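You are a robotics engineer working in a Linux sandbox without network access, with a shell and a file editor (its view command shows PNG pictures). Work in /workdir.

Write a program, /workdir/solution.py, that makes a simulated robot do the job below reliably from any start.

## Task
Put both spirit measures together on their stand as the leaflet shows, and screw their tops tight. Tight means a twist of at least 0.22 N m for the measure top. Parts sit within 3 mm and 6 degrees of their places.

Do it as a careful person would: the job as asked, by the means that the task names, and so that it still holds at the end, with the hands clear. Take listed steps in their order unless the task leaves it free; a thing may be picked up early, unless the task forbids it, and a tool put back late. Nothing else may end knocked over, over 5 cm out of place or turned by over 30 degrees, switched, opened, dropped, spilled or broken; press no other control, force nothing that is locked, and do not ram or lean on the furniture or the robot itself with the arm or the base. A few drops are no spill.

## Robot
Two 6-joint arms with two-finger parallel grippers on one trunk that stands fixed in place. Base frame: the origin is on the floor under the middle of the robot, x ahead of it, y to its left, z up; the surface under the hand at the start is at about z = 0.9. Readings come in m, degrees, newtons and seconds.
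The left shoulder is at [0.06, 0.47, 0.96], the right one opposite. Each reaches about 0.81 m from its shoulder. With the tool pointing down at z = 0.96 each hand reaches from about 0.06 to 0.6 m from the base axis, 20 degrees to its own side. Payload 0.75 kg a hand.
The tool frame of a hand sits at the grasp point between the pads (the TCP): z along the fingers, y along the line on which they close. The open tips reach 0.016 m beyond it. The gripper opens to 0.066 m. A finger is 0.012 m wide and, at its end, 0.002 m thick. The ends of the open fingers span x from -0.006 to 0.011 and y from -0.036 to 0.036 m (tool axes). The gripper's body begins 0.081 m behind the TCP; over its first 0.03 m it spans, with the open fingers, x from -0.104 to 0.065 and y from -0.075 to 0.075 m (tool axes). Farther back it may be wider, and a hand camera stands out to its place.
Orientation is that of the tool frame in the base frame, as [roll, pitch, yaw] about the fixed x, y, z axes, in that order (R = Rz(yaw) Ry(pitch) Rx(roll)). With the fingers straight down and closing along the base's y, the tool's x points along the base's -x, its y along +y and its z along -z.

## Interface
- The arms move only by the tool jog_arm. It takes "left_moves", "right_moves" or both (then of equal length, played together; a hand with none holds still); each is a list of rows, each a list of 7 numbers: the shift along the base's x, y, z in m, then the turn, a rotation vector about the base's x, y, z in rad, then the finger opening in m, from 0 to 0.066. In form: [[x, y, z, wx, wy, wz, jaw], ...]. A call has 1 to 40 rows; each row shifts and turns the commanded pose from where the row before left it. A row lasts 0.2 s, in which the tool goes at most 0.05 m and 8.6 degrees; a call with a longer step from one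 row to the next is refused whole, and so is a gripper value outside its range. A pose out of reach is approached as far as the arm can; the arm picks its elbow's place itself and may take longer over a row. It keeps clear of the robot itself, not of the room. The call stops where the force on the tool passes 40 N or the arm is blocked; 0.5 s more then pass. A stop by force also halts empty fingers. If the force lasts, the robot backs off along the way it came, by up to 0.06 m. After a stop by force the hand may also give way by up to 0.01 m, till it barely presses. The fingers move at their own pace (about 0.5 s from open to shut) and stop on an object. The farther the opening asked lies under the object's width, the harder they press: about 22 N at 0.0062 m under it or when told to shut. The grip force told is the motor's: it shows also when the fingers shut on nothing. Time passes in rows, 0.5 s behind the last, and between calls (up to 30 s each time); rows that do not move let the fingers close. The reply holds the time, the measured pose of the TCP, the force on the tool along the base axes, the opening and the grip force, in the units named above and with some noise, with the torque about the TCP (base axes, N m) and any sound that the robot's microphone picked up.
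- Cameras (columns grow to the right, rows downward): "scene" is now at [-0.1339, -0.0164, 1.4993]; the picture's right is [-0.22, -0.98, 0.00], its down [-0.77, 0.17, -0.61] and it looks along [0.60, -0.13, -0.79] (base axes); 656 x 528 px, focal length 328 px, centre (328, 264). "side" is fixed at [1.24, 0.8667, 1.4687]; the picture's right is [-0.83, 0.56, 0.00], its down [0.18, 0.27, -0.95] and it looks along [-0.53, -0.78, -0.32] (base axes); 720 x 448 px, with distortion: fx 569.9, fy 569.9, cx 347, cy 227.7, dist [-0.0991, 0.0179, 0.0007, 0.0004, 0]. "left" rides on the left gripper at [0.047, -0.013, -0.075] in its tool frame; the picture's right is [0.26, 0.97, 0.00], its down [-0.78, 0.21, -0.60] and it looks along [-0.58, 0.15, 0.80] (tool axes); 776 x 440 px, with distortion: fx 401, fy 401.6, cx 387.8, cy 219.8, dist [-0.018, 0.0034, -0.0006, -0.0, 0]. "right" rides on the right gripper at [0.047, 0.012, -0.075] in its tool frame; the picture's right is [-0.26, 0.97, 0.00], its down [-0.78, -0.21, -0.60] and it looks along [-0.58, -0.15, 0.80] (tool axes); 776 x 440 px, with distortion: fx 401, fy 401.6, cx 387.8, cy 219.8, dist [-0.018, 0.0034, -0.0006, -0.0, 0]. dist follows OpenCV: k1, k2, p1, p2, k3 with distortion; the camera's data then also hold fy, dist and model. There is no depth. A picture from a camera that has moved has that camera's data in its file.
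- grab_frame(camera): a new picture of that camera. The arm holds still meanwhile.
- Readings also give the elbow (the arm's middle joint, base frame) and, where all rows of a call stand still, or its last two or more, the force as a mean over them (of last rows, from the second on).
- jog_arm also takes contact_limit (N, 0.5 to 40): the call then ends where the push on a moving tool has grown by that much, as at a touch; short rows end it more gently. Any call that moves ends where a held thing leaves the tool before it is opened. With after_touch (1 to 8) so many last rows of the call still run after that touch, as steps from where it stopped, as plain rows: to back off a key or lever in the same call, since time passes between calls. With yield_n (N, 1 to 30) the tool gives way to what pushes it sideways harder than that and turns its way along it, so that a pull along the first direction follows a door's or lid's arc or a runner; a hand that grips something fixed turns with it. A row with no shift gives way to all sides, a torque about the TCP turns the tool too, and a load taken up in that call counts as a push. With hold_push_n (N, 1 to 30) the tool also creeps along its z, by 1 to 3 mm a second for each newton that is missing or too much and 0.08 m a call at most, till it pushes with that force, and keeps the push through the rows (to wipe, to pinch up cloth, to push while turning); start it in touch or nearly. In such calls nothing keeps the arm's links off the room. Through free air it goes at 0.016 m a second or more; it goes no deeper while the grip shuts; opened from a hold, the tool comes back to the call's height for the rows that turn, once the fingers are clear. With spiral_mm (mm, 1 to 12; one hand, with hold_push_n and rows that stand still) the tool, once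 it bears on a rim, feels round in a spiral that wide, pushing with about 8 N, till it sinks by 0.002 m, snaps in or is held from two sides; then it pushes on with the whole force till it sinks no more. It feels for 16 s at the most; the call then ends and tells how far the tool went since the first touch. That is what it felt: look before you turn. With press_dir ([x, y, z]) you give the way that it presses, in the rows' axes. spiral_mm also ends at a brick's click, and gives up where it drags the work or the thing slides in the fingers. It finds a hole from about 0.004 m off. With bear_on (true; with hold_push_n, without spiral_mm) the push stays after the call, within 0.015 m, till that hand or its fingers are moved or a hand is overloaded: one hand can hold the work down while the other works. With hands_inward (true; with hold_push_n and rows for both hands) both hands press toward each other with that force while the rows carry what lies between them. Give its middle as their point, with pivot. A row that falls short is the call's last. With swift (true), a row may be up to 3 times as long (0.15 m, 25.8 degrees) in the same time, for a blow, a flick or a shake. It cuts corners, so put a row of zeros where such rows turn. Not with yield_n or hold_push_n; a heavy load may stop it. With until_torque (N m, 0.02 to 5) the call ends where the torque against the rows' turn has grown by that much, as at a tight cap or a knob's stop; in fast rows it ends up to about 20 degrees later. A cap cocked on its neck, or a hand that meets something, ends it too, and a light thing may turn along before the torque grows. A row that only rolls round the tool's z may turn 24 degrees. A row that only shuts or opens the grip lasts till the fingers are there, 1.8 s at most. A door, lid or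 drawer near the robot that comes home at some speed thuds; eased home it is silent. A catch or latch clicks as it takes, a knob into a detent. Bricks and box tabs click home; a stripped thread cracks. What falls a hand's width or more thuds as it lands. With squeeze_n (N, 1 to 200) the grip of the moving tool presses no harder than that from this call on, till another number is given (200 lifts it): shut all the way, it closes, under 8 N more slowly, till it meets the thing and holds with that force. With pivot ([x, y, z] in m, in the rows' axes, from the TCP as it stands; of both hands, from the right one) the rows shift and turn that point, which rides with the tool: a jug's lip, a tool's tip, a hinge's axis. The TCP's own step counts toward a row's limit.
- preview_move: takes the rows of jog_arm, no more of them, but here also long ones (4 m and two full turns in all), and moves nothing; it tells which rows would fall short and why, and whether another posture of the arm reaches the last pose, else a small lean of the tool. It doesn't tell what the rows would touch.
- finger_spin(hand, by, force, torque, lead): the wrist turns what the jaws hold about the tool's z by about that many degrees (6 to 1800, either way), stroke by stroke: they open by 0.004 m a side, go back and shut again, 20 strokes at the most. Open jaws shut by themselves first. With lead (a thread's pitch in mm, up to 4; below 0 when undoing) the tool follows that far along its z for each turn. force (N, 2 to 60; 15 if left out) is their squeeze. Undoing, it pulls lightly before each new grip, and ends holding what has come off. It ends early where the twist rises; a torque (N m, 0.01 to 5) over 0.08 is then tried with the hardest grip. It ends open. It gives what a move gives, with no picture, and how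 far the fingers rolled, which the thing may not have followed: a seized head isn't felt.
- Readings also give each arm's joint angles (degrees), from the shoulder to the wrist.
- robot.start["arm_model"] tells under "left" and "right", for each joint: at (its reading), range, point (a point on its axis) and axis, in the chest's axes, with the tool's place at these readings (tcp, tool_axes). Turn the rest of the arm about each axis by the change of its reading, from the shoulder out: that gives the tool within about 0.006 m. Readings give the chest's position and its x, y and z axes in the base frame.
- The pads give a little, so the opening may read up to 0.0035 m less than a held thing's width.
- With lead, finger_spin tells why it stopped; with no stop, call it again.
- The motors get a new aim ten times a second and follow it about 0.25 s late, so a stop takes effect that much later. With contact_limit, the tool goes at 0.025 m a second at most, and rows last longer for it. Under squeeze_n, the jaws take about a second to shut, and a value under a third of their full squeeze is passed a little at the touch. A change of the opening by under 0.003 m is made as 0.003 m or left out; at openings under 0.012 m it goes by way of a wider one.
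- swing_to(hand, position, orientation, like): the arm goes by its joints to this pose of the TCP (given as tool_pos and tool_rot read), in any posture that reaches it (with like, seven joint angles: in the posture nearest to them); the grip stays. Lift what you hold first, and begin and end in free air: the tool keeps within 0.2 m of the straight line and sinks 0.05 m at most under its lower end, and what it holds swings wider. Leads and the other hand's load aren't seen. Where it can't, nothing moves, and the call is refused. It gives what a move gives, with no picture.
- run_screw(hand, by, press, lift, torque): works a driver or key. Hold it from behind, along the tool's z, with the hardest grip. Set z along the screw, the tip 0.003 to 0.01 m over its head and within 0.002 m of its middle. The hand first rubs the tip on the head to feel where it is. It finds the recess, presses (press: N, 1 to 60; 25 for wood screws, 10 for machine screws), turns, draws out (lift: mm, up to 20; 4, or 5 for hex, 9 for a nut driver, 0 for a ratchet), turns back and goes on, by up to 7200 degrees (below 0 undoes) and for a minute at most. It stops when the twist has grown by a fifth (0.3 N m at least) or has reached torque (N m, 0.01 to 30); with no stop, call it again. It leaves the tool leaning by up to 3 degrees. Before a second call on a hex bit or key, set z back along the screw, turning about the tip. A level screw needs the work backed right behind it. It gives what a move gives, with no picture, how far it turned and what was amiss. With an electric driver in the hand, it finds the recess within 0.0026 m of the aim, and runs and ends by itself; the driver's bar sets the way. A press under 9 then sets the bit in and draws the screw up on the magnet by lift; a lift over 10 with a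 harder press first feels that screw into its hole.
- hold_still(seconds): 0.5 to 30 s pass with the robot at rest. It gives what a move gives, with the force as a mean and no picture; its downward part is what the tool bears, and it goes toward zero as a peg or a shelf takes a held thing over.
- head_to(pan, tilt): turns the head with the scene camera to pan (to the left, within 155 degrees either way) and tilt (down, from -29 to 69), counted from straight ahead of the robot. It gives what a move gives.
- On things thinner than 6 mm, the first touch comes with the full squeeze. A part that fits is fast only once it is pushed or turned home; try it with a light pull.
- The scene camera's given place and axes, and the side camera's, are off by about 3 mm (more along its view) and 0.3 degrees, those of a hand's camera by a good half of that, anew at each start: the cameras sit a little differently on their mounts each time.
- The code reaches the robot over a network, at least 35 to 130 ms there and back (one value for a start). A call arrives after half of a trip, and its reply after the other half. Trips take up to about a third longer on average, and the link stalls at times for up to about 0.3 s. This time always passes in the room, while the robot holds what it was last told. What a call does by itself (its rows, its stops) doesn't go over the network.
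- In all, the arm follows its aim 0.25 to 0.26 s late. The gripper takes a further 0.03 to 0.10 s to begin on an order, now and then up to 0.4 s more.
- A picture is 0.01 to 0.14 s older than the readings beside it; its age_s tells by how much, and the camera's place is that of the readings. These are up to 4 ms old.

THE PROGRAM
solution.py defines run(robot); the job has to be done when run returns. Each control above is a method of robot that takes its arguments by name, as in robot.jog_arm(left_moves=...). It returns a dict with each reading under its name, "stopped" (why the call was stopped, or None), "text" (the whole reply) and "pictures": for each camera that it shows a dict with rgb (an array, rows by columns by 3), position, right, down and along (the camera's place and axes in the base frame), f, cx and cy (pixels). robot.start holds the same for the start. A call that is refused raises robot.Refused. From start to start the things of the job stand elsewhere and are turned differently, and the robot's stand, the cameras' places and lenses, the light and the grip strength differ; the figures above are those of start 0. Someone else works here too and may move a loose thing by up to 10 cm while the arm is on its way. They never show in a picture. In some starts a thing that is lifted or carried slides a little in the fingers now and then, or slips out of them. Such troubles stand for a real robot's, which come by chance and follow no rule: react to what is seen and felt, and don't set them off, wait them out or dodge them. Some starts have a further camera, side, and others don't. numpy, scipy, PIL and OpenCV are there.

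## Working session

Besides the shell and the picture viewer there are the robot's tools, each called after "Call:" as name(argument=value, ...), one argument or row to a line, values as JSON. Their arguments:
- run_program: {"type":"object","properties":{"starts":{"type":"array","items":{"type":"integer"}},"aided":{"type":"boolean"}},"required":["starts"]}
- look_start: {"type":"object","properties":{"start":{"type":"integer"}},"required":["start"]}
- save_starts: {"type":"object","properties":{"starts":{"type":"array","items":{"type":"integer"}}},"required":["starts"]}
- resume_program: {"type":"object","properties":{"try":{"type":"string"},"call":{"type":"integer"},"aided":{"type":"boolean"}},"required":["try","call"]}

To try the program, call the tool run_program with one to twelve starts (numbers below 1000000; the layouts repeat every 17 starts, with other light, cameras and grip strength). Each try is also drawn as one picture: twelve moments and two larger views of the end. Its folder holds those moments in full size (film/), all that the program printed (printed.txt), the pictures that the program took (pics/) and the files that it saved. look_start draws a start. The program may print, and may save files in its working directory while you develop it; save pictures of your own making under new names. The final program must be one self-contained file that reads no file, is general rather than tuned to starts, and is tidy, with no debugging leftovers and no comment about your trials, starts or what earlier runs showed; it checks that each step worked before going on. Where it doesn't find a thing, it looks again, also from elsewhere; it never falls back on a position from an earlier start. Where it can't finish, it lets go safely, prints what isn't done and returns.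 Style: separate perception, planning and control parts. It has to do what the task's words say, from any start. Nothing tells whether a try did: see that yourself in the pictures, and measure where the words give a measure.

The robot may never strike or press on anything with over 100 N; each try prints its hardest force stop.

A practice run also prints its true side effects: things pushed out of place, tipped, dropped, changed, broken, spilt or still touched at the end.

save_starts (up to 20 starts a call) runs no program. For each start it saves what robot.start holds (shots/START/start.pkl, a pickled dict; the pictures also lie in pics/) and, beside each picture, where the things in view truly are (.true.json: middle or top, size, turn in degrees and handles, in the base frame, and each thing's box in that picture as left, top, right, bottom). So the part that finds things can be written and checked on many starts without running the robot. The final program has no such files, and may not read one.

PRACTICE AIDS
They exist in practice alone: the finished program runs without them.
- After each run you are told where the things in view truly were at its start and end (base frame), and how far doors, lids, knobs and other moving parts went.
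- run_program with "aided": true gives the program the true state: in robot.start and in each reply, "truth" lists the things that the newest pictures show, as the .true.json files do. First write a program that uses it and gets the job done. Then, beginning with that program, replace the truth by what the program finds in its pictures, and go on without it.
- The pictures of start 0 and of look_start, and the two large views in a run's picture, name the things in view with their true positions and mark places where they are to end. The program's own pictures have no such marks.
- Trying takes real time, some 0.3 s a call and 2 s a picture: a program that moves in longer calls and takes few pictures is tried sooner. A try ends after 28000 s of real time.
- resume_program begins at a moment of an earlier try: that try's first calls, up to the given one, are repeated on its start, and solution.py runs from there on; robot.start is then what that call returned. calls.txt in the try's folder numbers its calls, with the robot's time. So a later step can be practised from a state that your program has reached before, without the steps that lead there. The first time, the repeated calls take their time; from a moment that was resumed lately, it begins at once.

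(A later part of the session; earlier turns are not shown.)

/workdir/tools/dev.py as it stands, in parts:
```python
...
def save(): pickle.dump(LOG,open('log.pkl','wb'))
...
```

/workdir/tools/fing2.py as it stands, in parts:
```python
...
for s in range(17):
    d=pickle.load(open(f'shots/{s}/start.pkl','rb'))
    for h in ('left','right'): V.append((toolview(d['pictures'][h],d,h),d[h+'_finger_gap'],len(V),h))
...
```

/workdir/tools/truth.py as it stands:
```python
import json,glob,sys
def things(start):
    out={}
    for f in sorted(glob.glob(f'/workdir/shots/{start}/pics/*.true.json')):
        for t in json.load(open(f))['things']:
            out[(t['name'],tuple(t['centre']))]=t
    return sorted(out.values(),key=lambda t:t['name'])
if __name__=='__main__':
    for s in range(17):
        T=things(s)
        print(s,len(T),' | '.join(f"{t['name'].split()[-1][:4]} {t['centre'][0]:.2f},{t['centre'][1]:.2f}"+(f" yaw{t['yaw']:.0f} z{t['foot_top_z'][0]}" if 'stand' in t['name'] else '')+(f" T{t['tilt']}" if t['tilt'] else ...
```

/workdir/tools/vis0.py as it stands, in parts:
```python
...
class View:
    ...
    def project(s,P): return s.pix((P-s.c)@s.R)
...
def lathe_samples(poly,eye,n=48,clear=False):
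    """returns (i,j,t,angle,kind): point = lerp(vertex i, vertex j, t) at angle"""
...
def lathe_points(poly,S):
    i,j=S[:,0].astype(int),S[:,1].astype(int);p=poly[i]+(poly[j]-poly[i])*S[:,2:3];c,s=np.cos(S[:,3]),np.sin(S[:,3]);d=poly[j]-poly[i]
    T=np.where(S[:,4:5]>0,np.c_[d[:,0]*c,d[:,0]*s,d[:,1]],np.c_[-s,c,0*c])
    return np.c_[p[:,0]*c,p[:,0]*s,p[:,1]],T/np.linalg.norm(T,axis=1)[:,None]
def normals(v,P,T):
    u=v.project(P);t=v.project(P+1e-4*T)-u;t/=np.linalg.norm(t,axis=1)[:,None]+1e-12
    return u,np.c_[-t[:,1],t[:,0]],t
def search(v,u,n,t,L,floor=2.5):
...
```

View /workdir/view/a.png

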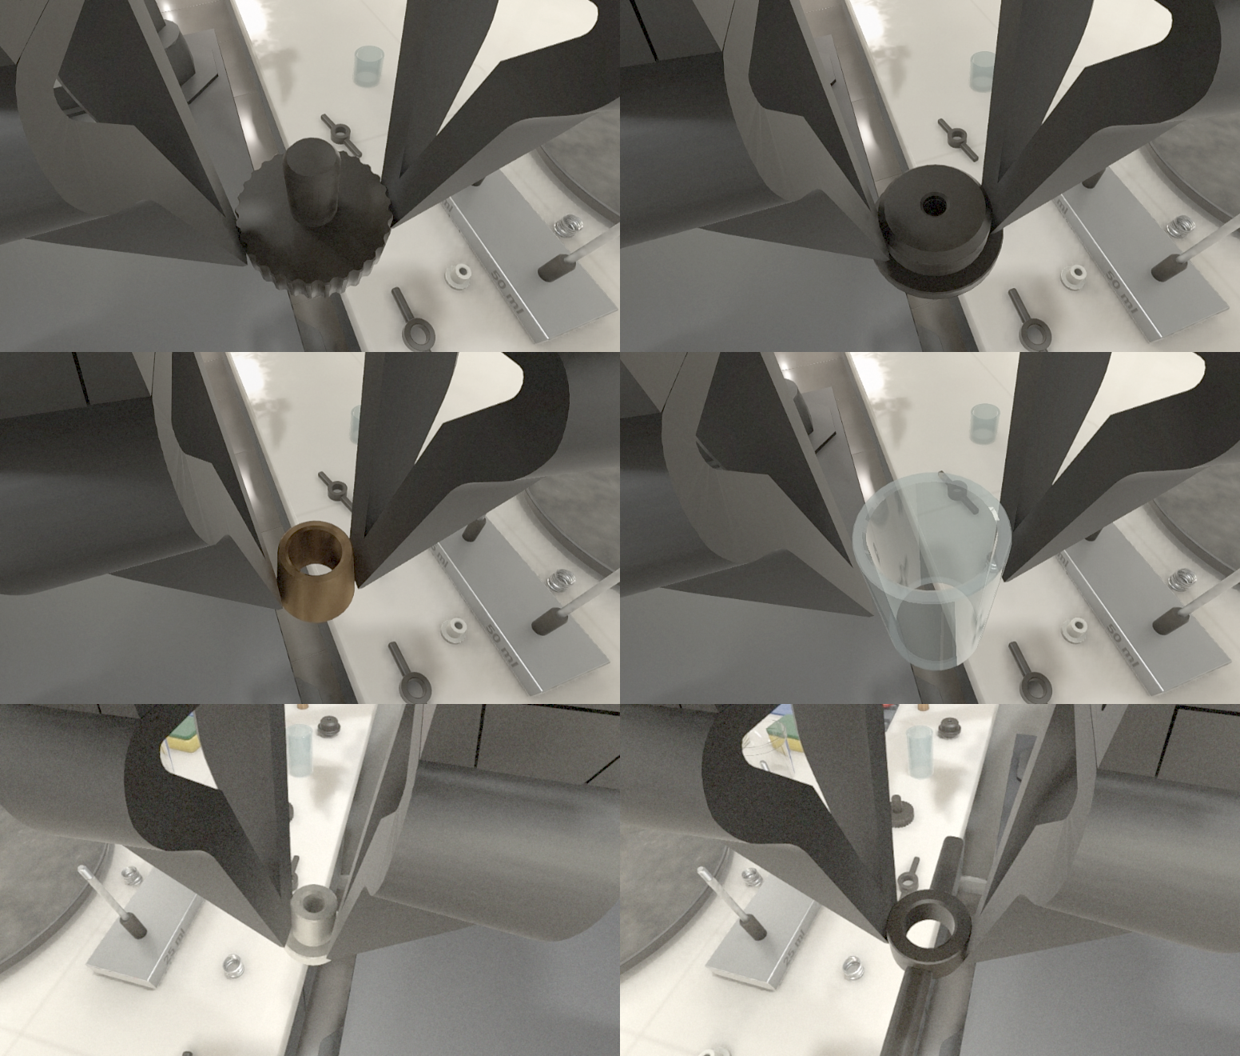

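```bash
cd /workdir; cat > tools/ba.py <<'EOF'
import sys; sys.path.insert(0,'/workdir/tools')
from vis0 import *
from truth import things
from scipy.optimize import least_squares
from PIL import Image
np.set_printoptions(precision=2,suppress=True,linewidth=200)
POLY={
'valve body':[(3.4,0),(13.5,0),(21.2,8.5),(21.2,14),(16.4,14),(16.4,23),(14.5,26),(3.4,26)],
'measure top':[(3,0),(22.2,0),(22.2,13),(6.9,13),(6.9,35),(5.8,36),(0,36),(0,10),(3,10)],
'cork collar':[(7.2,0),(12.4,0),(10.1,21),(7.2,21)],
'seal ring':[(17,0),(21.2,0),(21.2,5),(17,5)],
'tall chamber':[(16.7,0),(20.2,0),(20.2,68),(16.7,68)],
'short chamber':[(16.7,0),(20.2,0),(20.2,42),(16.7,42)],
'plunger':[(3.4,0),(11,0),(11,4.5),(7,4.5),(7,20),(3.4,20)],
'spring':[(7,0),(9.2,0),(9.2,18),(7,18)],
'push bar':[(7,0),(12,0),(12,12),(7,12)]}
ST=dict(L=95,W=35,H=22,d=50,rs=6,zs=50,rr=3,zt=152,zsh=126)
def rodpoly(p,top): return np.array([(0,p['H']),(p['rs'],p['H']),(p['rs'],p['zs']),(p['rr'],p['zs']),(p['rr'],top-.5),(p['rr']-.5,top),(0,top)])/1000
def boxS(eye,p):
    S=[]
    lo=np.array([-p['L'],-p['W'],0])/1000;hi=np.array([p['L'],p['W'],p['H']])/1000
    for a in range(3):
        b,c=[k for k in range(3) if k!=a]
        for sb in (0,1):
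            for sc in (0,1):
                vis=lambda k,s:(eye[k]>hi[k]) if s else (eye[k]<lo[k])
                if vis(b,sb) or vis(c,sc):
                    n=int((hi[a]-lo[a])/.004)
                    for t in (np.arange(n)+.5)/n:
                        q=[0,0,0,a];q[a]=t;q[b]=sb;q[c]=sc;S.append(q)
    return np.array(S)
def boxP(S,p):
    lo=np.array([-p['L'],-p['W'],0])/1000;hi=np.array([p['L'],p['W'],p['H']])/1000
    return lo+S[:,:3]*(hi-lo),np.eye(3)[S[:,3].astype(int)]
def standS(eye,p):
    return [boxS(eye,p)]+[lathe_samples(rodpoly(p,p[k]),eye-[s*p['d']/1000,0,0],n=12) for s,k in ((1,'zt'),(-1,'zsh'))]
def standP(S,p):
    o=[boxP(S[0],p)]
    for Sx,s,k in zip(S[1:],(1,-1),('zt','zsh')):
        P,T=lathe_points(rodpoly(p,p[k]),Sx);o.append((P+[s*p['d']/1000,0,0],T))
    return np.vstack([a for a,b in o]),np.vstack([b for a,b in o])
def fingermask(pic,r,h):
    v=View(pic);R=Rot.from_euler('xyz',r[h+'_tool_rot'],degrees=True).as_matrix();v.c=R.T@(v.c-r[h+'_tool_pos']);v.R=R.T@v.R
    m=np.zeros(v.rgb.shape[:2],np.uint8);g=r[h+'_finger_gap']*500
    for s in (-1,1):
        P=np.array([(-1.7,g,16),(8,g,16),(8,g+3,16),(-31,g+8,-70),(17,g+21,-26),(22,g+45,-40),(20,g+50,-62),(10,g,-62)])*[1,s,1]/1000
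        Q=(P-v.c)@v.R;Q=Q[Q[:,2]>.005];u=Q[:,:2]/Q[:,2:]*v.f+v.cc
        cv2.fillConvexPoly(m,cv2.convexHull(u.astype(np.int32)),1)
    return cv2.dilate(m,np.ones((25,25),np.uint8))
def rz(a): return Rot.from_euler('z',a,degrees=True).as_matrix()
def scene_samples(v,objs,p):
    out=[]
    for o in objs:
        c=np.array(o['pos']);u=(c-v.c)@v.R
        if u[2]<.06 or u[2]>.42 or abs(u[0]/u[2])>1.2 or abs(u[1]/u[2])>.9: out.append(None);continue
        eye=(v.c-c)@rz(o['yaw'])
        out.append(standS(eye,p) if o['name']=='measure stand' else lathe_samples(np.array(POLY[o['name']])/1000,eye,n=24))
    return out
def scene_points(objs,SS,p,dx=None):
    PP=[np.zeros((0,3))];TT=[np.zeros((0,3))];I=[]
    for k,(o,S) in enumerate(zip(objs,SS)):
        if S is None: continue
        P,T=standP(S,p) if o['name']=='measure stand' else lathe_points(np.array(POLY[o['name']])/1000,S)
        R=rz(o['yaw']+(0 if dx is None else dx[k,2]));PP.append(P@R.T+o['pos']+(0 if dx is None else np.r_[dx[k,:2]/1000,0]));TT.append(T@R.T);I+=[k]*len(P)
    return np.vstack(PP),np.vstack(TT),np.array(I)
def ok(v,u):
    i=np.round(u).astype(int);g=(i[:,0]>4)&(i[:,0]<771)&(i[:,1]>4)&(i[:,1]<435)
    return g&(v.mask[np.clip(i[:,1],0,439),np.clip(i[:,0],0,775)]==0)
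def setpose(v,x): v.R=Rot.from_rotvec(x[3:]).as_matrix()@v.R0;v.c=v.c0+x[:3]
def coarse(v,objs,p):
    P,T,I=scene_points(objs,scene_samples(v,objs,p),p)
    im=cv2.GaussianBlur(v.img,(0,0),2.);gx=cv2.Sobel(im,-1,1,0)/8;gy=cv2.Sobel(im,-1,0,1)/8
    M=[np.pad(cv2.dilate(np.clip(np.abs(gx*np.cos(a)+gy*np.sin(a)).max(-1)-np.abs(-gx*np.sin(a)+gy*np.cos(a)).max(-1),0,3)*(v.mask==0),np.ones((3,3))),80) for a in np.arange(8)*np.pi/8]
    best=(0,)
    for a in np.radians(np.arange(-5,5.1,1.25)):
      for dz in (-.012,-.006,0,.006,.012):
        x=np.r_[v.R0[:,2]*dz,v.R0[:,2]*a];setpose(v,x);u,n,t=normals(v,P,T);g=(u[:,0]>0)&(u[:,0]<775)&(u[:,1]>0)&(u[:,1]<439)
        S=np.zeros((61,61),np.float32)
        for (i,j),b in zip(np.round(u[g]).astype(int)[::2],(np.round(np.arctan2(n[g,1],n[g,0])/np.pi*8).astype(int)%8)[::2]): S+=M[b][j+20:j+141:2,i+20:i+141:2]
        if S.max()>best[0]: best=(S.max(),x,np.array(np.unravel_index(S.argmax(),S.shape))[::-1]*2-60)
    _,x,s=best;setpose(v,x);w=v.R@np.array([s[1]/401,-s[0]/401,0])*.85
    x[3:]=(Rot.from_rotvec(w)*Rot.from_rotvec(x[3:])).as_rotvec();return x
def fit(v,objs,p,x,Ls,dx=None):
    for L in Ls:
        setpose(v,x);P,T,I=scene_points(objs,scene_samples(v,objs,p),p,dx);u,n,t=normals(v,P,T);g=ok(v,u);P,u,n,t=P[g],u[g],n[g],t[g]
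        if g.sum()<10: return x,0,0
        d,w=search(v,u,n,t,L)
        def f(x):
            setpose(v,x);return np.r_[w*(((v.project(P)-u)*n).sum(1)-d),x[:3]*50,x[3:]*5]
        r=least_squares(f,x,loss='cauchy',f_scale=L/4,x_scale=[.001]*3+[.005]*3);x=r.x
    setpose(v,x);return x,((np.abs(r.fun[:-6])<1)&(w>0)).mean(),len(set(I[g]))
def draw(v,objs,p,dx=None):
    P,T,I=scene_points(objs,scene_samples(v,objs,p),p,dx);u=v.project(P);im=(np.sqrt(v.rgb/255)*255).astype(np.uint8)
    for q in u[ok(v,u)]: im[int(round(q[1])),int(round(q[0]))]=(0,255,0)
    return im[::-1,::-1]
def load(s):
    L=pickle.load(open(f'runs/010_start{s}/log.pkl','rb'));objs={}
    for l in L:
        for t in l['truth']: objs[(t['name'],round(t['centre'][0],2),round(t['centre'][1],2))]=dict(name=t['name'],pos=np.array([*t['centre'][:2],t['foot_top_z'][0]]),yaw=t['yaw'] if 'stand' in t['name'] else 0)
    objs=[o for o in objs.values() if o['name'] in POLY or 'stand' in o['name']]
    for o in objs:
        if 'stand' in o['name'] and o['yaw']>0: o['yaw']-=180
    V=[]
    for l in L[3:]:
        v=View(l['pic']);v.R0=v.R.copy();v.c0=v.c.copy();v.mask=fingermask(l['pic'],l['reading'],l['hand']);v.l=l;V.append(v)
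    return V,objs
if __name__=='__main__':
    s=int(sys.argv[1]);V,objs=load(s);X=[]
    for v in V:
        x,q,n=fit(v,objs,ST,coarse(v,objs,ST),[10,7,5,3,2]);X.append((x,q,n))
    pickle.dump(X,open(f'/tmp/ba{s}.pkl','wb'))
    print(s,' '.join(f'{q:.2f}/{n}' for x,q,n in X))
    if s==2: Image.fromarray(np.vstack([np.hstack([draw(V[i],objs,ST) for i in k]) for k in ((20,22),(30,0))])).save('view/a.png')
EOF
time (for s in 0 2; do OMP_NUM_THREADS=1 python tools/ba.py $s & done; wait; for s in 7 14; do OMP_NUM_THREADS=1 python tools/ba.py $s & done; wait)
```

```text
2 0.88/5 0.87/5 0.88/5 0.88/5 0.87/5 0.88/5 0.88/5 0.88/5 0.88/5 0.89/5 0.88/5 0.86/5 0.90/3 0.71/3 0.93/3 0.93/6 0.92/5 0.92/5 0.89/3 0.67/5 0.76/9 0.79/5 0.71/6 0.71/4 0.89/3 0.88/6 0.75/5 0.70/6 0.61/7 0.74/6 0.64/6 0.67/6 0.62/10 0.69/4
0 0.85/7 0.84/7 0.85/7 0.85/7 0.85/7 0.85/7 0.82/7 0.84/7 0.85/7 0.84/7 0.84/7 0.84/7 0.92/5 0.86/4 0.86/5 0.86/8 0.70/5 0.86/7 0.87/6 0.70/8 0.70/8 0.70/8 0.74/10 0.71/5 0.87/5 0.71/6 0.77/2 0.75/3 0.77/4 0.75/4 0.67/6 0.72/8 0.77/8 0.74/4
14 0.86/7 0.84/7 0.84/7 0.86/7 0.86/7 0.86/7 0.87/7 0.86/7 0.87/7 0.85/7 0.84/7 0.86/7 0.92/4 0.95/5 0.88/7 0.86/7 0.92/6 0.83/5 0.82/5 0.74/4 0.77/6 0.74/5 0.73/6 0.74/4 0.84/5 0.92/4 0.77/6 0.77/6 0.69/7 0.78/6 0.63/6 0.70/6 0.69/8 0.72/6
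7 0.88/5 0.89/5 0.90/5 0.90/5 0.90/5 0.90/5 0.89/5 0.90/5 0.90/5 0.91/5 0.89/5 0.91/5 0.90/5 0.84/4 0.87/5 0.88/6 0.87/3 0.84/5 0.90/5 0.72/3 0.74/5 0.71/4 0.68/5 0.61/4 0.87/7 0.89/6 0.82/4 0.76/5 0.75/7 0.79/6 0.70/6 0.75/5 0.74/6 0.70/6
real	0m35.725s
user	1m5.260s
sys	0m4.922s
```

View /workdir/view/a.png

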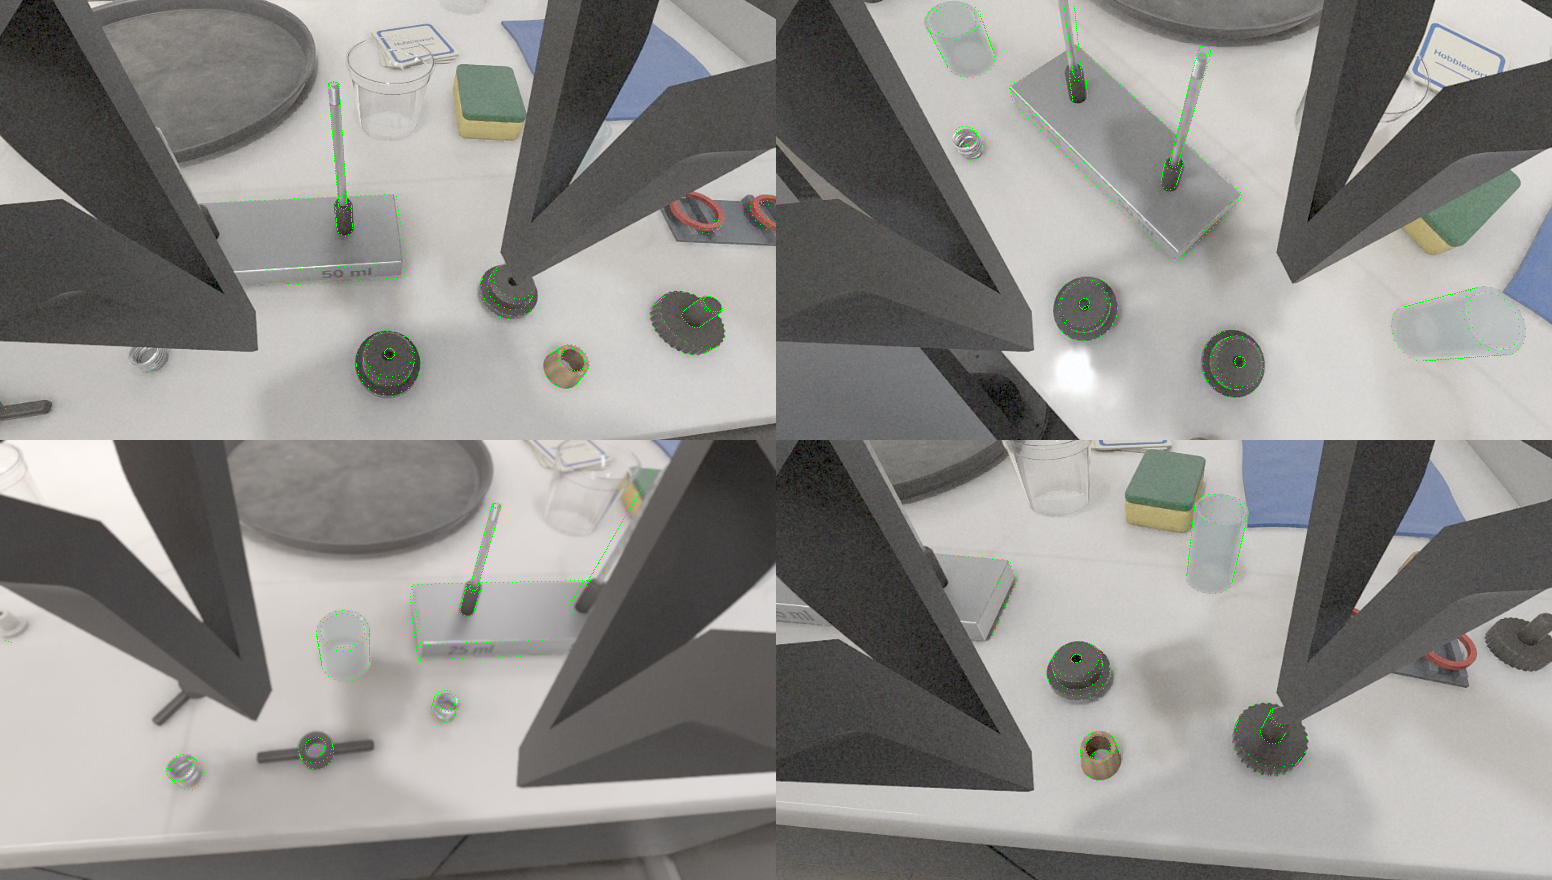

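```bash
cd /workdir; cat > tools/ba2.py <<'EOF'
from ba import *
import ba
S4=(0,2,7,14);DD={s:load(s) for s in S4};X={s:[x for x,q,n in pickle.load(open(f'/tmp/ba{s}.pkl','rb'))] for s in S4}
p=dict(ST,d=53,H=20);keys=list(p);DX={s:np.zeros((len(DD[s][1]),3)) for s in S4}
names=list(POLY);P0={k:np.array(v,float) for k,v in POLY.items()};dr=np.zeros(len(names))
def setdr(dr):
    for k,d in zip(names,dr): POLY[k]=P0[k]*[1+d/P0[k][:,0].max(),1]
for L in (7,5,4,3,2,2):
    ng=len(keys)+len(names);idx={};N=ng
    for s in S4: idx[s]=N;N+=DX[s].size+6*len(X[s])
    A=np.zeros((N,N));b=np.zeros(N);res=[]
    for s in S4:
        V,objs=DD[s]
        for i,v in enumerate(V):
            x=X[s][i];setpose(v,x);SS=scene_samples(v,objs,p);P,T,I=scene_points(objs,SS,p,DX[s]);u,n,t=normals(v,P,T);g=ok(v,u)
            d,w=search(v,u[g],n[g],t[g],L);w=w/(1+(d/(L/4))**2)*(.3 if i<12 else 1);res.append(np.abs(d[w>0]))
            f=lambda P:((v.project(P[g])-u[g])*n[g]).sum(1)
            J=[];cols=[]
            for k,key in enumerate(keys): J.append(f(scene_points(objs,SS,{**p,key:p[key]+.01},DX[s])[0])/.01);cols.append(k)
            setdr(dr+.01);q=f(scene_points(objs,SS,p,DX[s])[0])/.01;setdr(dr)
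            for k,nm in enumerate(names): J.append(q*np.array([objs[j]['name']==nm for j in I[g]]));cols.append(len(keys)+k)
            for a in range(3):
                q=f(scene_points(objs,SS,p,DX[s]+np.eye(3)[a]*.01)[0])/.01
                for j in set(I): J.append(q*(I[g]==j));cols.append(idx[s]+3*j+a)
            for a in range(6):
                setpose(v,x+np.eye(6)[a]*1e-5);J.append(f(P)/.01);cols.append(idx[s]+DX[s].size+6*i+a)
            J=np.array(J).T;c=np.array(cols);A[np.ix_(c,c)]+=J.T@(J*w[:,None]);b[c]+=J.T@(w*d)
        k=np.arange(idx[s],idx[s]+DX[s].size);A[k,k]+=30;b[k]-=30*DX[s].ravel()
    A+=np.eye(N)*1e-3;z=np.linalg.solve(A,b)
    for k,key in enumerate(keys): p[key]+=z[k]
    dr+=z[len(keys):ng];setdr(dr)
    for s in S4:
        o=idx[s];DX[s]+=z[o:o+DX[s].size].reshape(-1,3);o+=DX[s].size;X[s]=list(np.array(X[s])+z[o:o+6*len(X[s])].reshape(-1,6)/1000)
    print(L,{k:round(float(v),2) for k,v in p.items()},dr,np.median(np.concatenate(res)).round(2))
out={}
for s in S4:
    V,objs=DD[s];out[s]=[]
    for i,v in enumerate(V):
        setpose(v,X[s][i]);k=idx[s]+DX[s].size+6*i;out[s].append(dict(hand=v.l['hand'],tag=v.l['tag'],reading={k:a for k,a in v.l['reading'].items() if k not in('pictures','truth')},cmd=v.l['cmd'],R0=v.R0,c0=v.c0,R=v.R,c=v.c,x=X[s][i],info=A[k:k+6,k:k+6]))
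pickle.dump(out,open('view/ba.pkl','wb'))
print([np.abs(DX[s]).max().round(2) for s in S4])
EOF
time PYTHONPATH=tools python tools/ba2.py; python -c "
import pickle,numpy as np
np.set_printoptions(precision=2,suppress=True,linewidth=200)
o=pickle.load(open('view/ba.pkl','rb'))
for e in o[2]: print(e['tag'],e['hand'][0],e['x'][:3]*1000,np.degrees(e['x'][3:]))
"
```

```text
Traceback (most recent call last):
  File "/workdir/tools/ba2.py", line 1, in <module>
    from ba import *
  File "/workdir/tools/ba.py", line 2, in <module>
    from vis0 import *
  File "/workdir/tools/vis0.py", line 1, in <module>
    import numpy as np, cv2, pickle
ModuleNotFoundError: No module named 'cv2'

real	0m0.076s
user	0m0.118s
sys	0m0.004s
Traceback (most recent call last):
  File "<string>", line 4, in <module>
    o=pickle.load(open('view/ba.pkl','rb'))
                  ~~~~^^^^^^^^^^^^^^^^^^^^
FileNotFoundError: [Errno 2] No such file or directory: 'view/ba.pkl'
```

```bash
cd /workdir; time python tools/ba2.py; python -c "
import pickle,numpy as np
np.set_printoptions(precision=2,suppress=True,linewidth=200)
o=pickle.load(open('view/ba.pkl','rb'))
for e in o[2]: print(e['tag'],e['hand'][0],e['x'][:3]*1000,np.degrees(e['x'][3:]))
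"
```

```text
7 {'L': 94.81, 'W': 34.63, 'H': 21.55, 'd': 52.28, 'rs': 6.4, 'zs': 50.45, 'rr': 2.74, 'zt': 152.01, 'zsh': 125.84} [ 0.2   0.25 -0.    0.13 -0.   -0.18 -0.43 -0.26  0.18] 0.66
5 {'L': 94.82, 'W': 34.51, 'H': 21.76, 'd': 51.93, 'rs': 6.61, 'zs': 51.01, 'rr': 2.74, 'zt': 151.97, 'zsh': 125.82} [ 0.17  0.27  0.01  0.16 -0.   -0.22 -0.46 -0.34  0.23] 0.5
4 {'L': 94.83, 'W': 34.46, 'H': 21.77, 'd': 51.87, 'rs': 6.65, 'zs': 51.55, 'rr': 2.84, 'zt': 152.02, 'zsh': 125.91} [ 0.14  0.26  0.01  0.15  0.01 -0.23 -0.44 -0.37  0.25] 0.44
3 {'L': 94.81, 'W': 34.45, 'H': 21.76, 'd': 51.88, 'rs': 6.65, 'zs': 51.82, 'rr': 2.9, 'zt': 152.04, 'zsh': 125.98} [ 0.11  0.26  0.02  0.14  0.03 -0.22 -0.41 -0.38  0.25] 0.41
2 {'L': 94.8, 'W': 34.44, 'H': 21.72, 'd': 51.9, 'rs': 6.66, 'zs': 51.88, 'rr': 2.93, 'zt': 152.0, 'zsh': 126.01} [ 0.1   0.26  0.03  0.13  0.05 -0.19 -0.39 -0.39  0.25] 0.38
2 {'L': 94.78, 'W': 34.44, 'H': 21.71, 'd': 51.91, 'rs': 6.66, 'zs': 51.93, 'rr': 2.95, 'zt': 151.96, 'zsh': 126.03} [ 0.09  0.25  0.04  0.12  0.06 -0.17 -0.38 -0.39  0.24] 0.37
[np.float64(0.36), np.float64(0.25), np.float64(0.38), np.float64(0.41)]
rep0+1 r [ 4.73 -3.    3.21] [-2.32 -0.33 -1.09]
rep0-1 r [ 5.   -3.33  3.06] [-2.22 -0.37 -1.1 ]
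rep1+1 r [ 5.21 -3.25  3.48] [-2.25 -0.2  -1.06]
rep1-1 r [ 5.08 -3.35  3.09] [-2.24 -0.3  -1.09]
rep2+1 r [ 5.58 -3.81  3.49] [-2.2  -0.21 -1.06]
rep2-1 r [ 5.37 -3.44  3.27] [-2.19 -0.25 -1.07]
rep3+1 r [ 5.35 -3.82  3.29] [-2.19 -0.24 -1.06]
rep3-1 r [ 4.95 -3.2   3.24] [-2.25 -0.32 -1.08]
rep4+1 r [ 5.11 -3.55  3.  ] [-2.22 -0.3  -1.05]
rep4-1 r [ 5.01 -3.3   2.93] [-2.25 -0.32 -1.1 ]
rep5+1 r [ 5.2  -3.7   2.97] [-2.17 -0.29 -1.09]
rep5-1 r [ 5.16 -3.77  3.28] [-2.18 -0.29 -1.09]
grid r [ 2.01 -1.87  5.83] [-2.16  1.61 -1.45]
grid r [-6.57 18.76 13.33] [-1.99  2.83 -3.96]
grid r [3.41 0.38 7.08] [-2.34  2.13 -1.09]
grid r [1.67 1.38 5.71] [-1.67  2.39 -1.12]
grid r [1.93 2.8  5.72] [-2.52  1.74 -1.41]
grid r [ 2.33 -0.06 -0.99] [-2.93  0.02 -1.39]
grid r [ 4.09 -0.93 -0.35] [-2.58 -1.07 -1.74]
grid r [3.03 0.01 2.74] [-2.69 -0.39 -1.63]
grid r [ 2.89 -0.19  0.1 ] [-2.43 -1.15 -1.68]
grid r [ 2.22 -0.81 -1.08] [-2.31 -1.51 -1.8 ]
grid r [1.53 1.53 3.58] [-2.87 -0.97 -1.76]
grid r [ 1.69 -0.83  1.97] [-2.04 -0.09 -1.54]
grid r [3.47 0.44 3.35] [-3.19  0.38 -0.85]
grid r [ 5.07 -0.4   2.32] [-2.78 -0.43 -1.66]
grid l [-4.65 -0.97  5.19] [-1.95  1.92  0.1 ]
grid l [-3.34 -1.    7.24] [-1.92  2.38  0.54]
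grid l [-5.33 -2.79 -0.28] [-2.55  0.47  0.97]
grid l [-2.04 -1.86 -0.22] [-2.6   0.31  0.91]
grid l [-4.41 -4.6   3.03] [-1.32  1.8   0.67]
grid l [-3.62 -1.52  2.37] [-1.53  1.85  0.18]
grid l [-4.75 -0.5  -1.19] [-2.42  0.79  0.52]
grid l [-2.28 -2.74  2.06] [-2.47  1.15  0.57]
real	0m20.197s
user	0m38.162s
sys	0m0.703s
```

```bash
cd /workdir; cat > tools/kin.py <<'EOF'
import pickle,numpy as np
from scipy.spatial.transform import Rotation as Rot
np.set_printoptions(precision=2,suppress=True,linewidth=200)
o=pickle.load(open('view/ba.pkl','rb'))
def chain(am,q):
    R=np.eye(3);t=np.zeros(3);ax=[];pt=[]
    for j in (0,1,3,4,5,6):
        a=R@np.array(am['axis'][j]);a/=np.linalg.norm(a);p=R@np.array(am['point'][j])+t;ax.append(a);pt.append(p+[0,0,.96])
        Q=Rot.from_rotvec(a*np.radians(q[j]-am['at'][j])).as_matrix();R=Q@R;t=Q@(t-p)+p
    return np.array(ax),np.array(pt),R@am['tcp']+t+[0,0,.96]
rows=[]
for s in o:
    st=pickle.load(open(f'shots/{s}/start.pkl','rb'))
    for e in o[s]:
        h=e['hand'];ax,pt,tcp=chain(st['arm_model'][h],e['reading'][h+'_joint angles'])
        Rt=Rot.from_euler('xyz',e['reading'][h+'_tool_rot'],degrees=True).as_matrix()
        J=np.r_[np.cross(ax,e['c0']-pt).T,ax.T]
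        Mt=np.block([[Rt,np.zeros((3,3))],[np.zeros((3,3)),Rt]])
        cm=[((pt[1]+pt[2])/2,.8,1),((pt[2]+pt[4])/2+0,.8,2),(pt[4]+(tcp-pt[4])*.4,.8,4)]
        tau=np.array([sum(np.cross(c-pt[j],[0,0,-9.8*m])@ax[j] for c,m,k in cm if k>=j) for j in range(6)])
        W=np.linalg.cholesky(np.linalg.inv(np.linalg.inv(e['info'])+np.diag([.1]*3+[.4]*3)**2)).T*(.4 if 'rep' in e['tag'] else 1)
        rows.append(dict(k=(s,h),J=J,Mt=Mt,tau=tau,W=W,x=e['x']*1000,fk=tcp-e['reading'][h+'_tool_pos'],q=e['reading'][h+'_joint angles'],tag=e['tag'],c0=e['c0'],tcp=tcp))
print('fk',np.abs([r['fk'] for r in rows]).max(0)*1000)
K=sorted({r['k'] for r in rows})
def run(name,per,shared,prior,show=False):
    n=len(prior);A=[];b=[];B=[]
    for r in rows:
        a=np.zeros((6,n*len(K)));i=K.index(r['k']);a[:,n*i:n*i+n]=per(r);a=np.c_[a,shared(r)];B.append(a);A.append(r['W']@a);b.append(r['W']@r['x'])
    A=np.array(A);b=np.array(b);w=np.ones(len(rows));pr=np.r_[np.tile(prior,len(K)),[100]*(A.shape[2]-n*len(K))]
    for it in range(8):
        z=np.linalg.lstsq(np.r_[(A*w[:,None,None]).reshape(-1,A.shape[2]),np.diag(1/pr)],np.r_[(b*w[:,None]).ravel(),0*pr],rcond=None)[0]
        e=np.linalg.norm(A@z-b,axis=1);w=1/np.sqrt(1+(e/4)**2)
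    E=np.array([r['x'] for r in rows])-np.array(B)@z;g=np.array(['grid' in r['tag'] for r in rows])
    print(name,'chi',np.median(e[g]).round(2),np.percentile(e[g],85).round(2),'res mm/mrad',np.median(np.abs(E[g]),0),'shared',z[n*len(K):])
    if show: print(z[:n*len(K)].reshape(-1,n))
    return E,e
N=lambda r:np.zeros((6,0))
if __name__=='__main__':
  run('mount',lambda r:r['Mt'],N,[5]*3+[40]*3)
  run('off+mount',lambda r:np.c_[r['J'],r['Mt']],N,[30]*6+[2]*3+[4]*3)
  run('off+mount+sag',lambda r:np.c_[r['J'],r['Mt']],lambda r:r['J']*r['tau'],[30]*6+[2]*3+[4]*3,True)
  run('off+mount+sag+sign',lambda r:np.c_[r['J'],r['Mt']],lambda r:np.c_[r['J']*r['tau'],r['J']*np.tanh(r['tau']/.05)],[30]*6+[2]*3+[4]*3)
  q=lambda r:np.radians(np.array(r['q'])[[0,1,3,4,5,6]])
  run('off+mount+own sag',lambda r:np.c_[r['J'],r['Mt'],r['J']*r['tau']],N,[30]*6+[2]*3+[4]*3+[10]*6)
  run('off+mount+sag+gain',lambda r:np.c_[r['J'],r['Mt'],r['J']*q(r)],lambda r:r['J']*r['tau'],[30]*6+[2]*3+[4]*3+[10]*6)
  run('off+mount+sag+base',lambda r:np.c_[r['J'],r['Mt'],np.eye(6)[:,:3],np.r_[np.cross(np.eye(3),r['c0']-[0,0,.96]).T,np.eye(3)][:,:2]],lambda r:r['J']*r['tau'],[30]*6+[2]*3+[4]*3+[3]*5)
EOF
python tools/kin.py
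```

```text
fk [0.54 0.66 0.68]
mount chi 55.89 95.87 res mm/mrad [ 1.96  2.23  1.75 15.42 18.67  4.71] shared []
off+mount chi 7.3 14.7 res mm/mrad [0.95 0.92 0.83 2.54 2.82 1.1 ] shared []
off+mount+sag chi 7.26 14.72 res mm/mrad [0.97 0.92 0.83 2.44 2.68 1.08] shared [ 0.    0.04 -0.91 10.48  0.41 -0.  ]
[[ 24.56  -9.76   9.05 -46.07 -25.23 -14.54   0.48  -1.42   0.62   1.42   2.58   0.62]
 [-11.92  -3.95   1.94  32.44   5.33  51.28  -0.73   0.25   1.64  -5.03   2.79   0.34]
 [ -6.37  -2.14   1.35  43.41  -8.72   8.4    2.34  -0.57   0.38  -0.77  -4.97  -0.19]
 [  6.88   9.58  -7.03 -35.33  28.46  28.92  -2.05  -0.58  -2.37   1.44  -0.4    0.46]
 [ 13.05   5.37   4.89 -42.32  -1.09   1.81  -2.91   1.12   1.06  -3.55   1.9   -0.07]
 [ 24.71   3.47  -2.12 -52.03 -14.63 -17.03   0.42   0.53   0.88  -0.03   1.63  -0.29]
 [-33.17 -12.32   4.05  91.5   -0.04 -30.11   0.71   1.22   1.17   4.68  -2.02   0.22]
 [ -9.68   7.46  -4.53   8.85  24.59 -34.56  -0.47  -1.28  -1.5    3.89   5.97  -0.15]]
off+mount+sag+sign chi 7.28 14.71 res mm/mrad [0.95 0.94 0.83 2.37 2.87 1.06] shared [ -0.     0.02  -1.67 -13.82  -2.53   0.    -0.    -0.26   3.73   2.11   0.62   0.  ]
off+mount+own sag chi 6.22 12.59 res mm/mrad [0.83 0.75 0.75 2.58 2.87 0.95] shared []
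off+mount+sag+gain chi 5.14 11.54 res mm/mrad [0.79 0.58 0.69 2.15 2.65 1.42] shared [ 0.   -0.41  0.79  8.1  -2.24 -0.  ]
off+mount+sag+base chi 2.78 6.44 res mm/mrad [0.54 0.42 0.61 1.61 2.72 0.82] shared [-0.    0.01 -0.98  6.03  2.32 -0.  ]
```

```bash
cd /workdir; cat > /tmp/k2.py <<'EOF'
import sys; sys.path.insert(0,'/workdir/tools')
from kin import *
base=lambda r:np.c_[np.eye(6)[:,:3],np.r_[np.cross(np.eye(3),r['c0']-[.06,.47*(1 if r['k'][1]=='left' else -1),.96]).T,np.eye(3)][:,:2]]
q=lambda r:np.radians(np.array(r['q'])[[0,1,3,4,5,6]])
E,e=run('off+mount+base',lambda r:np.c_[r['J'],r['Mt'],base(r)],N,[40]*6+[2]*3+[4]*3+[5]*5,True)
run('off+mount+baseT',lambda r:np.c_[r['J'],r['Mt'],base(r)[:,:3]],N,[40]*6+[2]*3+[4]*3+[5]*3)
run('off+mount+baseR',lambda r:np.c_[r['J'],r['Mt'],base(r)[:,3:]],N,[40]*6+[2]*3+[4]*3+[5]*2)
run('off+mount+base+sag',lambda r:np.c_[r['J'],r['Mt'],base(r)],lambda r:r['J']*r['tau'],[40]*6+[2]*3+[4]*3+[5]*5)
run('off+mount+base+gain',lambda r:np.c_[r['J'],r['Mt'],base(r),r['J']*q(r)],N,[40]*6+[2]*3+[4]*3+[5]*5+[10]*6)
run('off+mount+base+sin',lambda r:np.c_[r['J'],r['Mt'],base(r),r['J']*np.sin(q(r)),r['J']*np.cos(q(r))],N,[40]*6+[2]*3+[4]*3+[5]*5+[5]*12)
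run('off+mount+base+ownsag',lambda r:np.c_[r['J'],r['Mt'],base(r),r['J']*r['tau']],N,[40]*6+[2]*3+[4]*3+[5]*5+[10]*6)
for r,x,c in zip(rows,E,e):
    if r['k'][0]==7: print(r['tag'],r['k'][1][0],x,c.round(1))
EOF
python /tmp/k2.py
```

```text
fk [0.54 0.66 0.68]
off+mount+base chi 2.77 6.5 res mm/mrad [0.54 0.43 0.59 1.66 2.73 0.83] shared []
[[ 15.78  -5.63  -6.26 -49.61 -20.76 -23.54  -0.01   0.06   0.55   0.88   0.9    0.25  -6.15  -1.56  -0.9    1.56   5.18]
 [-10.71  -1.77   0.18  32.62   2.13  52.51  -0.97   0.94   1.37  -3.07   2.52   0.31  -0.34  -1.04   0.56   1.94   0.91]
 [-10.36   2.85  -0.25  44.14 -18.97   4.98   0.11  -0.05  -0.17  -0.38  -2.86  -0.03  -4.19   2.19   1.23   1.47  -2.66]
 [ 11.1    4.79  -9.07 -36.3   34.84  32.89  -0.17  -1.07  -1.71  -2.62  -0.32   0.61   4.2    1.33  -0.52  -1.78  -1.8 ]
 [ 13.06  -1.26   2.46 -40.57   4.87   2.19  -1.2    1.64   2.07  -0.95   0.12  -0.29   2.8   -1.93  -0.29   4.34  -1.9 ]
 [ 16.46   5.1   -6.41 -51.36 -17.89 -24.68  -1.73  -1.44   0.45  -1.31   4.16  -0.17  -4.51   1.94   0.99  -4.31   0.14]
 [-27.87  -9.37  -7.52  90.23   1.47 -24.65  -0.63  -0.98  -0.09  -1.02  -0.77   0.43  -0.42   3.74  -2.02  -3.67   7.53]
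 [ -1.02   1.43  -2.93   7.91  27.13 -26.07   1.17   0.5   -1.26   2.32   4.7   -0.16   5.29  -1.61  -0.45   0.69   0.9 ]]
off+mount+baseT chi 3.3 6.95 res mm/mrad [0.55 0.4  0.69 1.94 2.79 0.86] shared []
off+mount+baseR chi 7.18 12.8 res mm/mrad [0.85 1.02 0.73 2.12 3.1  0.95] shared []
off+mount+base+sag chi 2.75 6.47 res mm/mrad [0.52 0.42 0.61 1.6  2.65 0.83] shared [ 0.    0.01 -0.97  5.71  2.03 -0.  ]
off+mount+base+gain chi 2.56 6.83 res mm/mrad [0.56 0.44 0.6  1.45 2.48 0.79] shared []
off+mount+base+sin chi 2.4 6.78 res mm/mrad [0.58 0.39 0.59 1.5  2.61 0.59] shared []
off+mount+base+ownsag chi 2.65 6.6 res mm/mrad [0.58 0.42 0.59 1.58 2.45 0.83] shared []
rep0+1 r [ 0.3  -0.25  0.78  1.6   2.7   0.78] 0.8
rep0-1 r [ 0.43 -0.53  0.3   1.78  2.47  0.86] 0.6
rep1+1 r [ 0.5  -0.43  0.64  1.37  2.56  0.92] 0.5
rep1-1 r [ 0.27 -0.42  0.45  1.88  2.1   0.7 ] 0.5
rep2+1 r [ 0.45 -0.43  0.76  1.93  3.22  1.04] 0.7
rep2-1 r [ 0.6  -0.33  0.71  1.95  3.03  0.67] 0.6
rep3+1 r [ 0.6  -0.58  0.52  1.68  2.71  0.85] 0.4
rep3-1 r [ 0.06 -0.19  0.62  1.13  2.19  0.82] 0.9
rep4+1 r [ 0.28 -0.32  0.88  1.52  2.24  0.79] 0.9
rep4-1 r [ 0.41 -0.67  0.71  2.29  2.79  0.71] 0.6
rep5+1 r [ 0.51 -0.42  0.79  1.83  3.1   0.79] 0.6
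rep5-1 r [ 0.36 -0.55  0.87  2.    2.74  0.84] 0.8
grid r [ 0.09 -0.4  -0.88  2.16 -2.71  0.26] 3.1
grid r [ 0.41  0.8  -1.73 -1.31 -2.75 -0.34] 5.0
grid r [ 0.48 -0.78 -0.23  1.77  0.41  0.43] 4.1
grid r [-0.25  0.27 -0.42 -0.04 -1.02 -0.68] 2.2
grid r [-1.24 -0.43  0.11  1.13 -4.29 -0.81] 2.1
grid r [ 0.96  0.92 -1.54 -6.22  3.63 -1.05] 3.4
grid r [ 0.13  0.03  0.66  0.92  1.92 -0.03] 2.6
grid r [-0.55 -0.11 -0.3   0.67 -1.67 -0.18] 1.8
grid r [-0.31  2.15 -1.59 -8.44 -4.37 -2.82] 7.4
grid r [ 2.13 -1.13  2.58  2.82  9.23  1.81] 4.4
grid r [ 0.01 -0.1  -0.39 -0.37 -1.38  0.58] 3.2
grid r [ 1.47 -5.03 -1.55 14.7  -0.81 10.59] 11.6
grid r [ 0.   -0.9   0.12  3.15  0.39  0.11] 2.7
grid r [ 0.2   1.21  0.92 -1.64  2.13 -2.11] 4.7
grid l [ 0.7  -0.24  1.53 -0.87  4.22  1.19] 1.2
grid l [ 2.55  3.57  3.35 -7.61 12.64 -7.44] 6.2
grid l [-0.87  0.38 -2.25 -1.67 -6.37 -1.43] 4.9
grid l [ 1.36 -0.68  0.79  2.99  4.95 -0.87] 2.8
grid l [ -3.83   4.86   0.3  -11.21  -9.12  -9.06] 14.0
grid l [ 0.81 -1.34 -0.29  2.89  1.57  3.26] 3.1
grid l [-1.5   1.16 -0.79 -3.86 -5.85 -0.18] 3.4
grid l [ 0.26  0.23  0.37 -0.25  0.92 -0.34] 1.4
```

```bash
cd /workdir
cat > tools/arm0.py <<'EOF'
import numpy as np
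from scipy.spatial.transform import Rotation
def turn(axis,a): return Rotation.from_rotvec(np.eye(3)[axis]*a).as_matrix()
def pose(p=(0,0,0),R=np.eye(3)):
    T=np.eye(4);T[:3,:3]=R;T[:3,3]=p;return T
SH={'left':np.array([.06,.47,.96]),'right':np.array([.06,-.47,.96])}
L1,L2,L3=.30594,.3,.2
def fk(h,q):
    R=turn(2,q[0]);p=SH[h]+R@turn(1,q[1])[:,2]*L1;R=R@turn(1,q[1]+q[2]);p=p+R[:,2]*L2
    R=R@turn(2,q[3])@turn(1,q[4])@turn(2,q[5]);return pose(p+R[:,2]*L3,R)
def ik(h,T):
    w=T[:3,3]-L3*T[:3,2]-SH[h];d=np.linalg.norm(w);a=np.arctan2(w[1],w[0])
    e=np.arccos(np.clip((d*d-L1*L1-L2*L2)/(2*L1*L2),-1,1));s=np.arctan2(np.hypot(*w[:2]),w[2])-np.arctan2(L2*np.sin(e),L1+L2*np.cos(e))
    R=(turn(2,a)@turn(1,s+e)).T@T[:3,:3]
    return np.array([a,s,e,np.arctan2(R[1,2],R[0,2]),np.arccos(R[2,2]),np.arctan2(R[2,1],-R[2,0])])
def read(r,h): return pose(r[h+'_tool_pos'],Rotation.from_euler('xyz',r[h+'_tool_rot'],degrees=True).as_matrix())
def row(A,B,jaw): return list(B[:3,3]-A[:3,3])+list(Rotation.from_matrix(B[:3,:3]@A[:3,:3].T).as_rotvec())+[jaw]
def tool(p,yaw,tilt=0): return pose(p,turn(2,np.radians(yaw))@turn(1,np.pi-np.radians(tilt)))
EOF
cat > solution.py <<'EOF'
import sys; sys.path.insert(0,'/workdir/tools')
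from arm0 import *
import pickle
def run(robot):
    H=('left','right');cmd={h:read(robot.start,h) for h in H};LOG=[]
    def go(Q,tag,n=1,extra=1):
        q0={h:ik(h,cmd[h]) for h in H};rows={h:[] for h in H}
        for h in H:
            for k in range(n):
                T=fk(h,q0[h]+(Q[h]-q0[h])*(k+1)/n);rows[h].append(row(cmd[h],T,.066));cmd[h]=T
            rows[h]+=[[0]*6+[.066]]*extra
        r=robot.jog_arm(left_moves=rows['left'],right_moves=rows['right'])
        LOG.append((tag,{h:Q[h].copy() for h in H},{k:v for k,v in r.items() if k not in('pictures','truth')}))
    for p,yaw,tilt in (((.3,.2,1.09),50,0),((.38,.14,1.09),45,25),((.3,.42,1.05),10,0)):
        Q={h:ik(h,tool((p[0],p[1]*s,p[2]),-yaw*s,tilt)) for h,s in (('left',1),('right',-1))}
        go(Q,'pose',14);go(Q,'wait',1,0);go(Q,'wait',1,8)
        for d in (20,23,24,25,23,20,17,14,11,8,5,2,-1,-4,-10,-11,-12,-30,0):
            go({h:Q[h]+d/1000 for h in H},f'all {d}',1,1)
        for d in (-100,0,100,0): go({h:Q[h]+d/1000 for h in H},f'big {d}',3,1)
    pickle.dump(LOG,open('log.pkl','wb'))
EOF
python -c "
import sys; sys.path.insert(0,'tools')
from arm0 import *
import pickle
d=pickle.load(open('shots/0/start.pkl','rb'))
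for h in ('left','right'): T=read(d,h);q=ik(h,T);print(np.degrees(q).round(2),d[h+'_joint angles'],abs(fk(h,q)-T).max())
print(tool((0,0,0),0,20).round(2))"
```

```text
[-6.0470e+01  3.0970e+01  4.0350e+01  4.0000e-02  1.0935e+02 -6.0460e+01] [60.5, 19.8, 0.0, 51.5, 0.0, 109.4, 60.4] 3.3306690738754696e-16
[5.9530e+01 1.9700e+01 5.6400e+01 6.0000e-02 1.0439e+02 5.9450e+01] [59.5, 8.5, 0.0, 67.7, 0.1, 104.4, 59.4] 3.3306690738754696e-16
[[-0.94  0.    0.34  0.  ]
 [ 0.    1.    0.    0.  ]
 [-0.34  0.   -0.94  0.  ]
 [ 0.    0.    0.    1.  ]]
```

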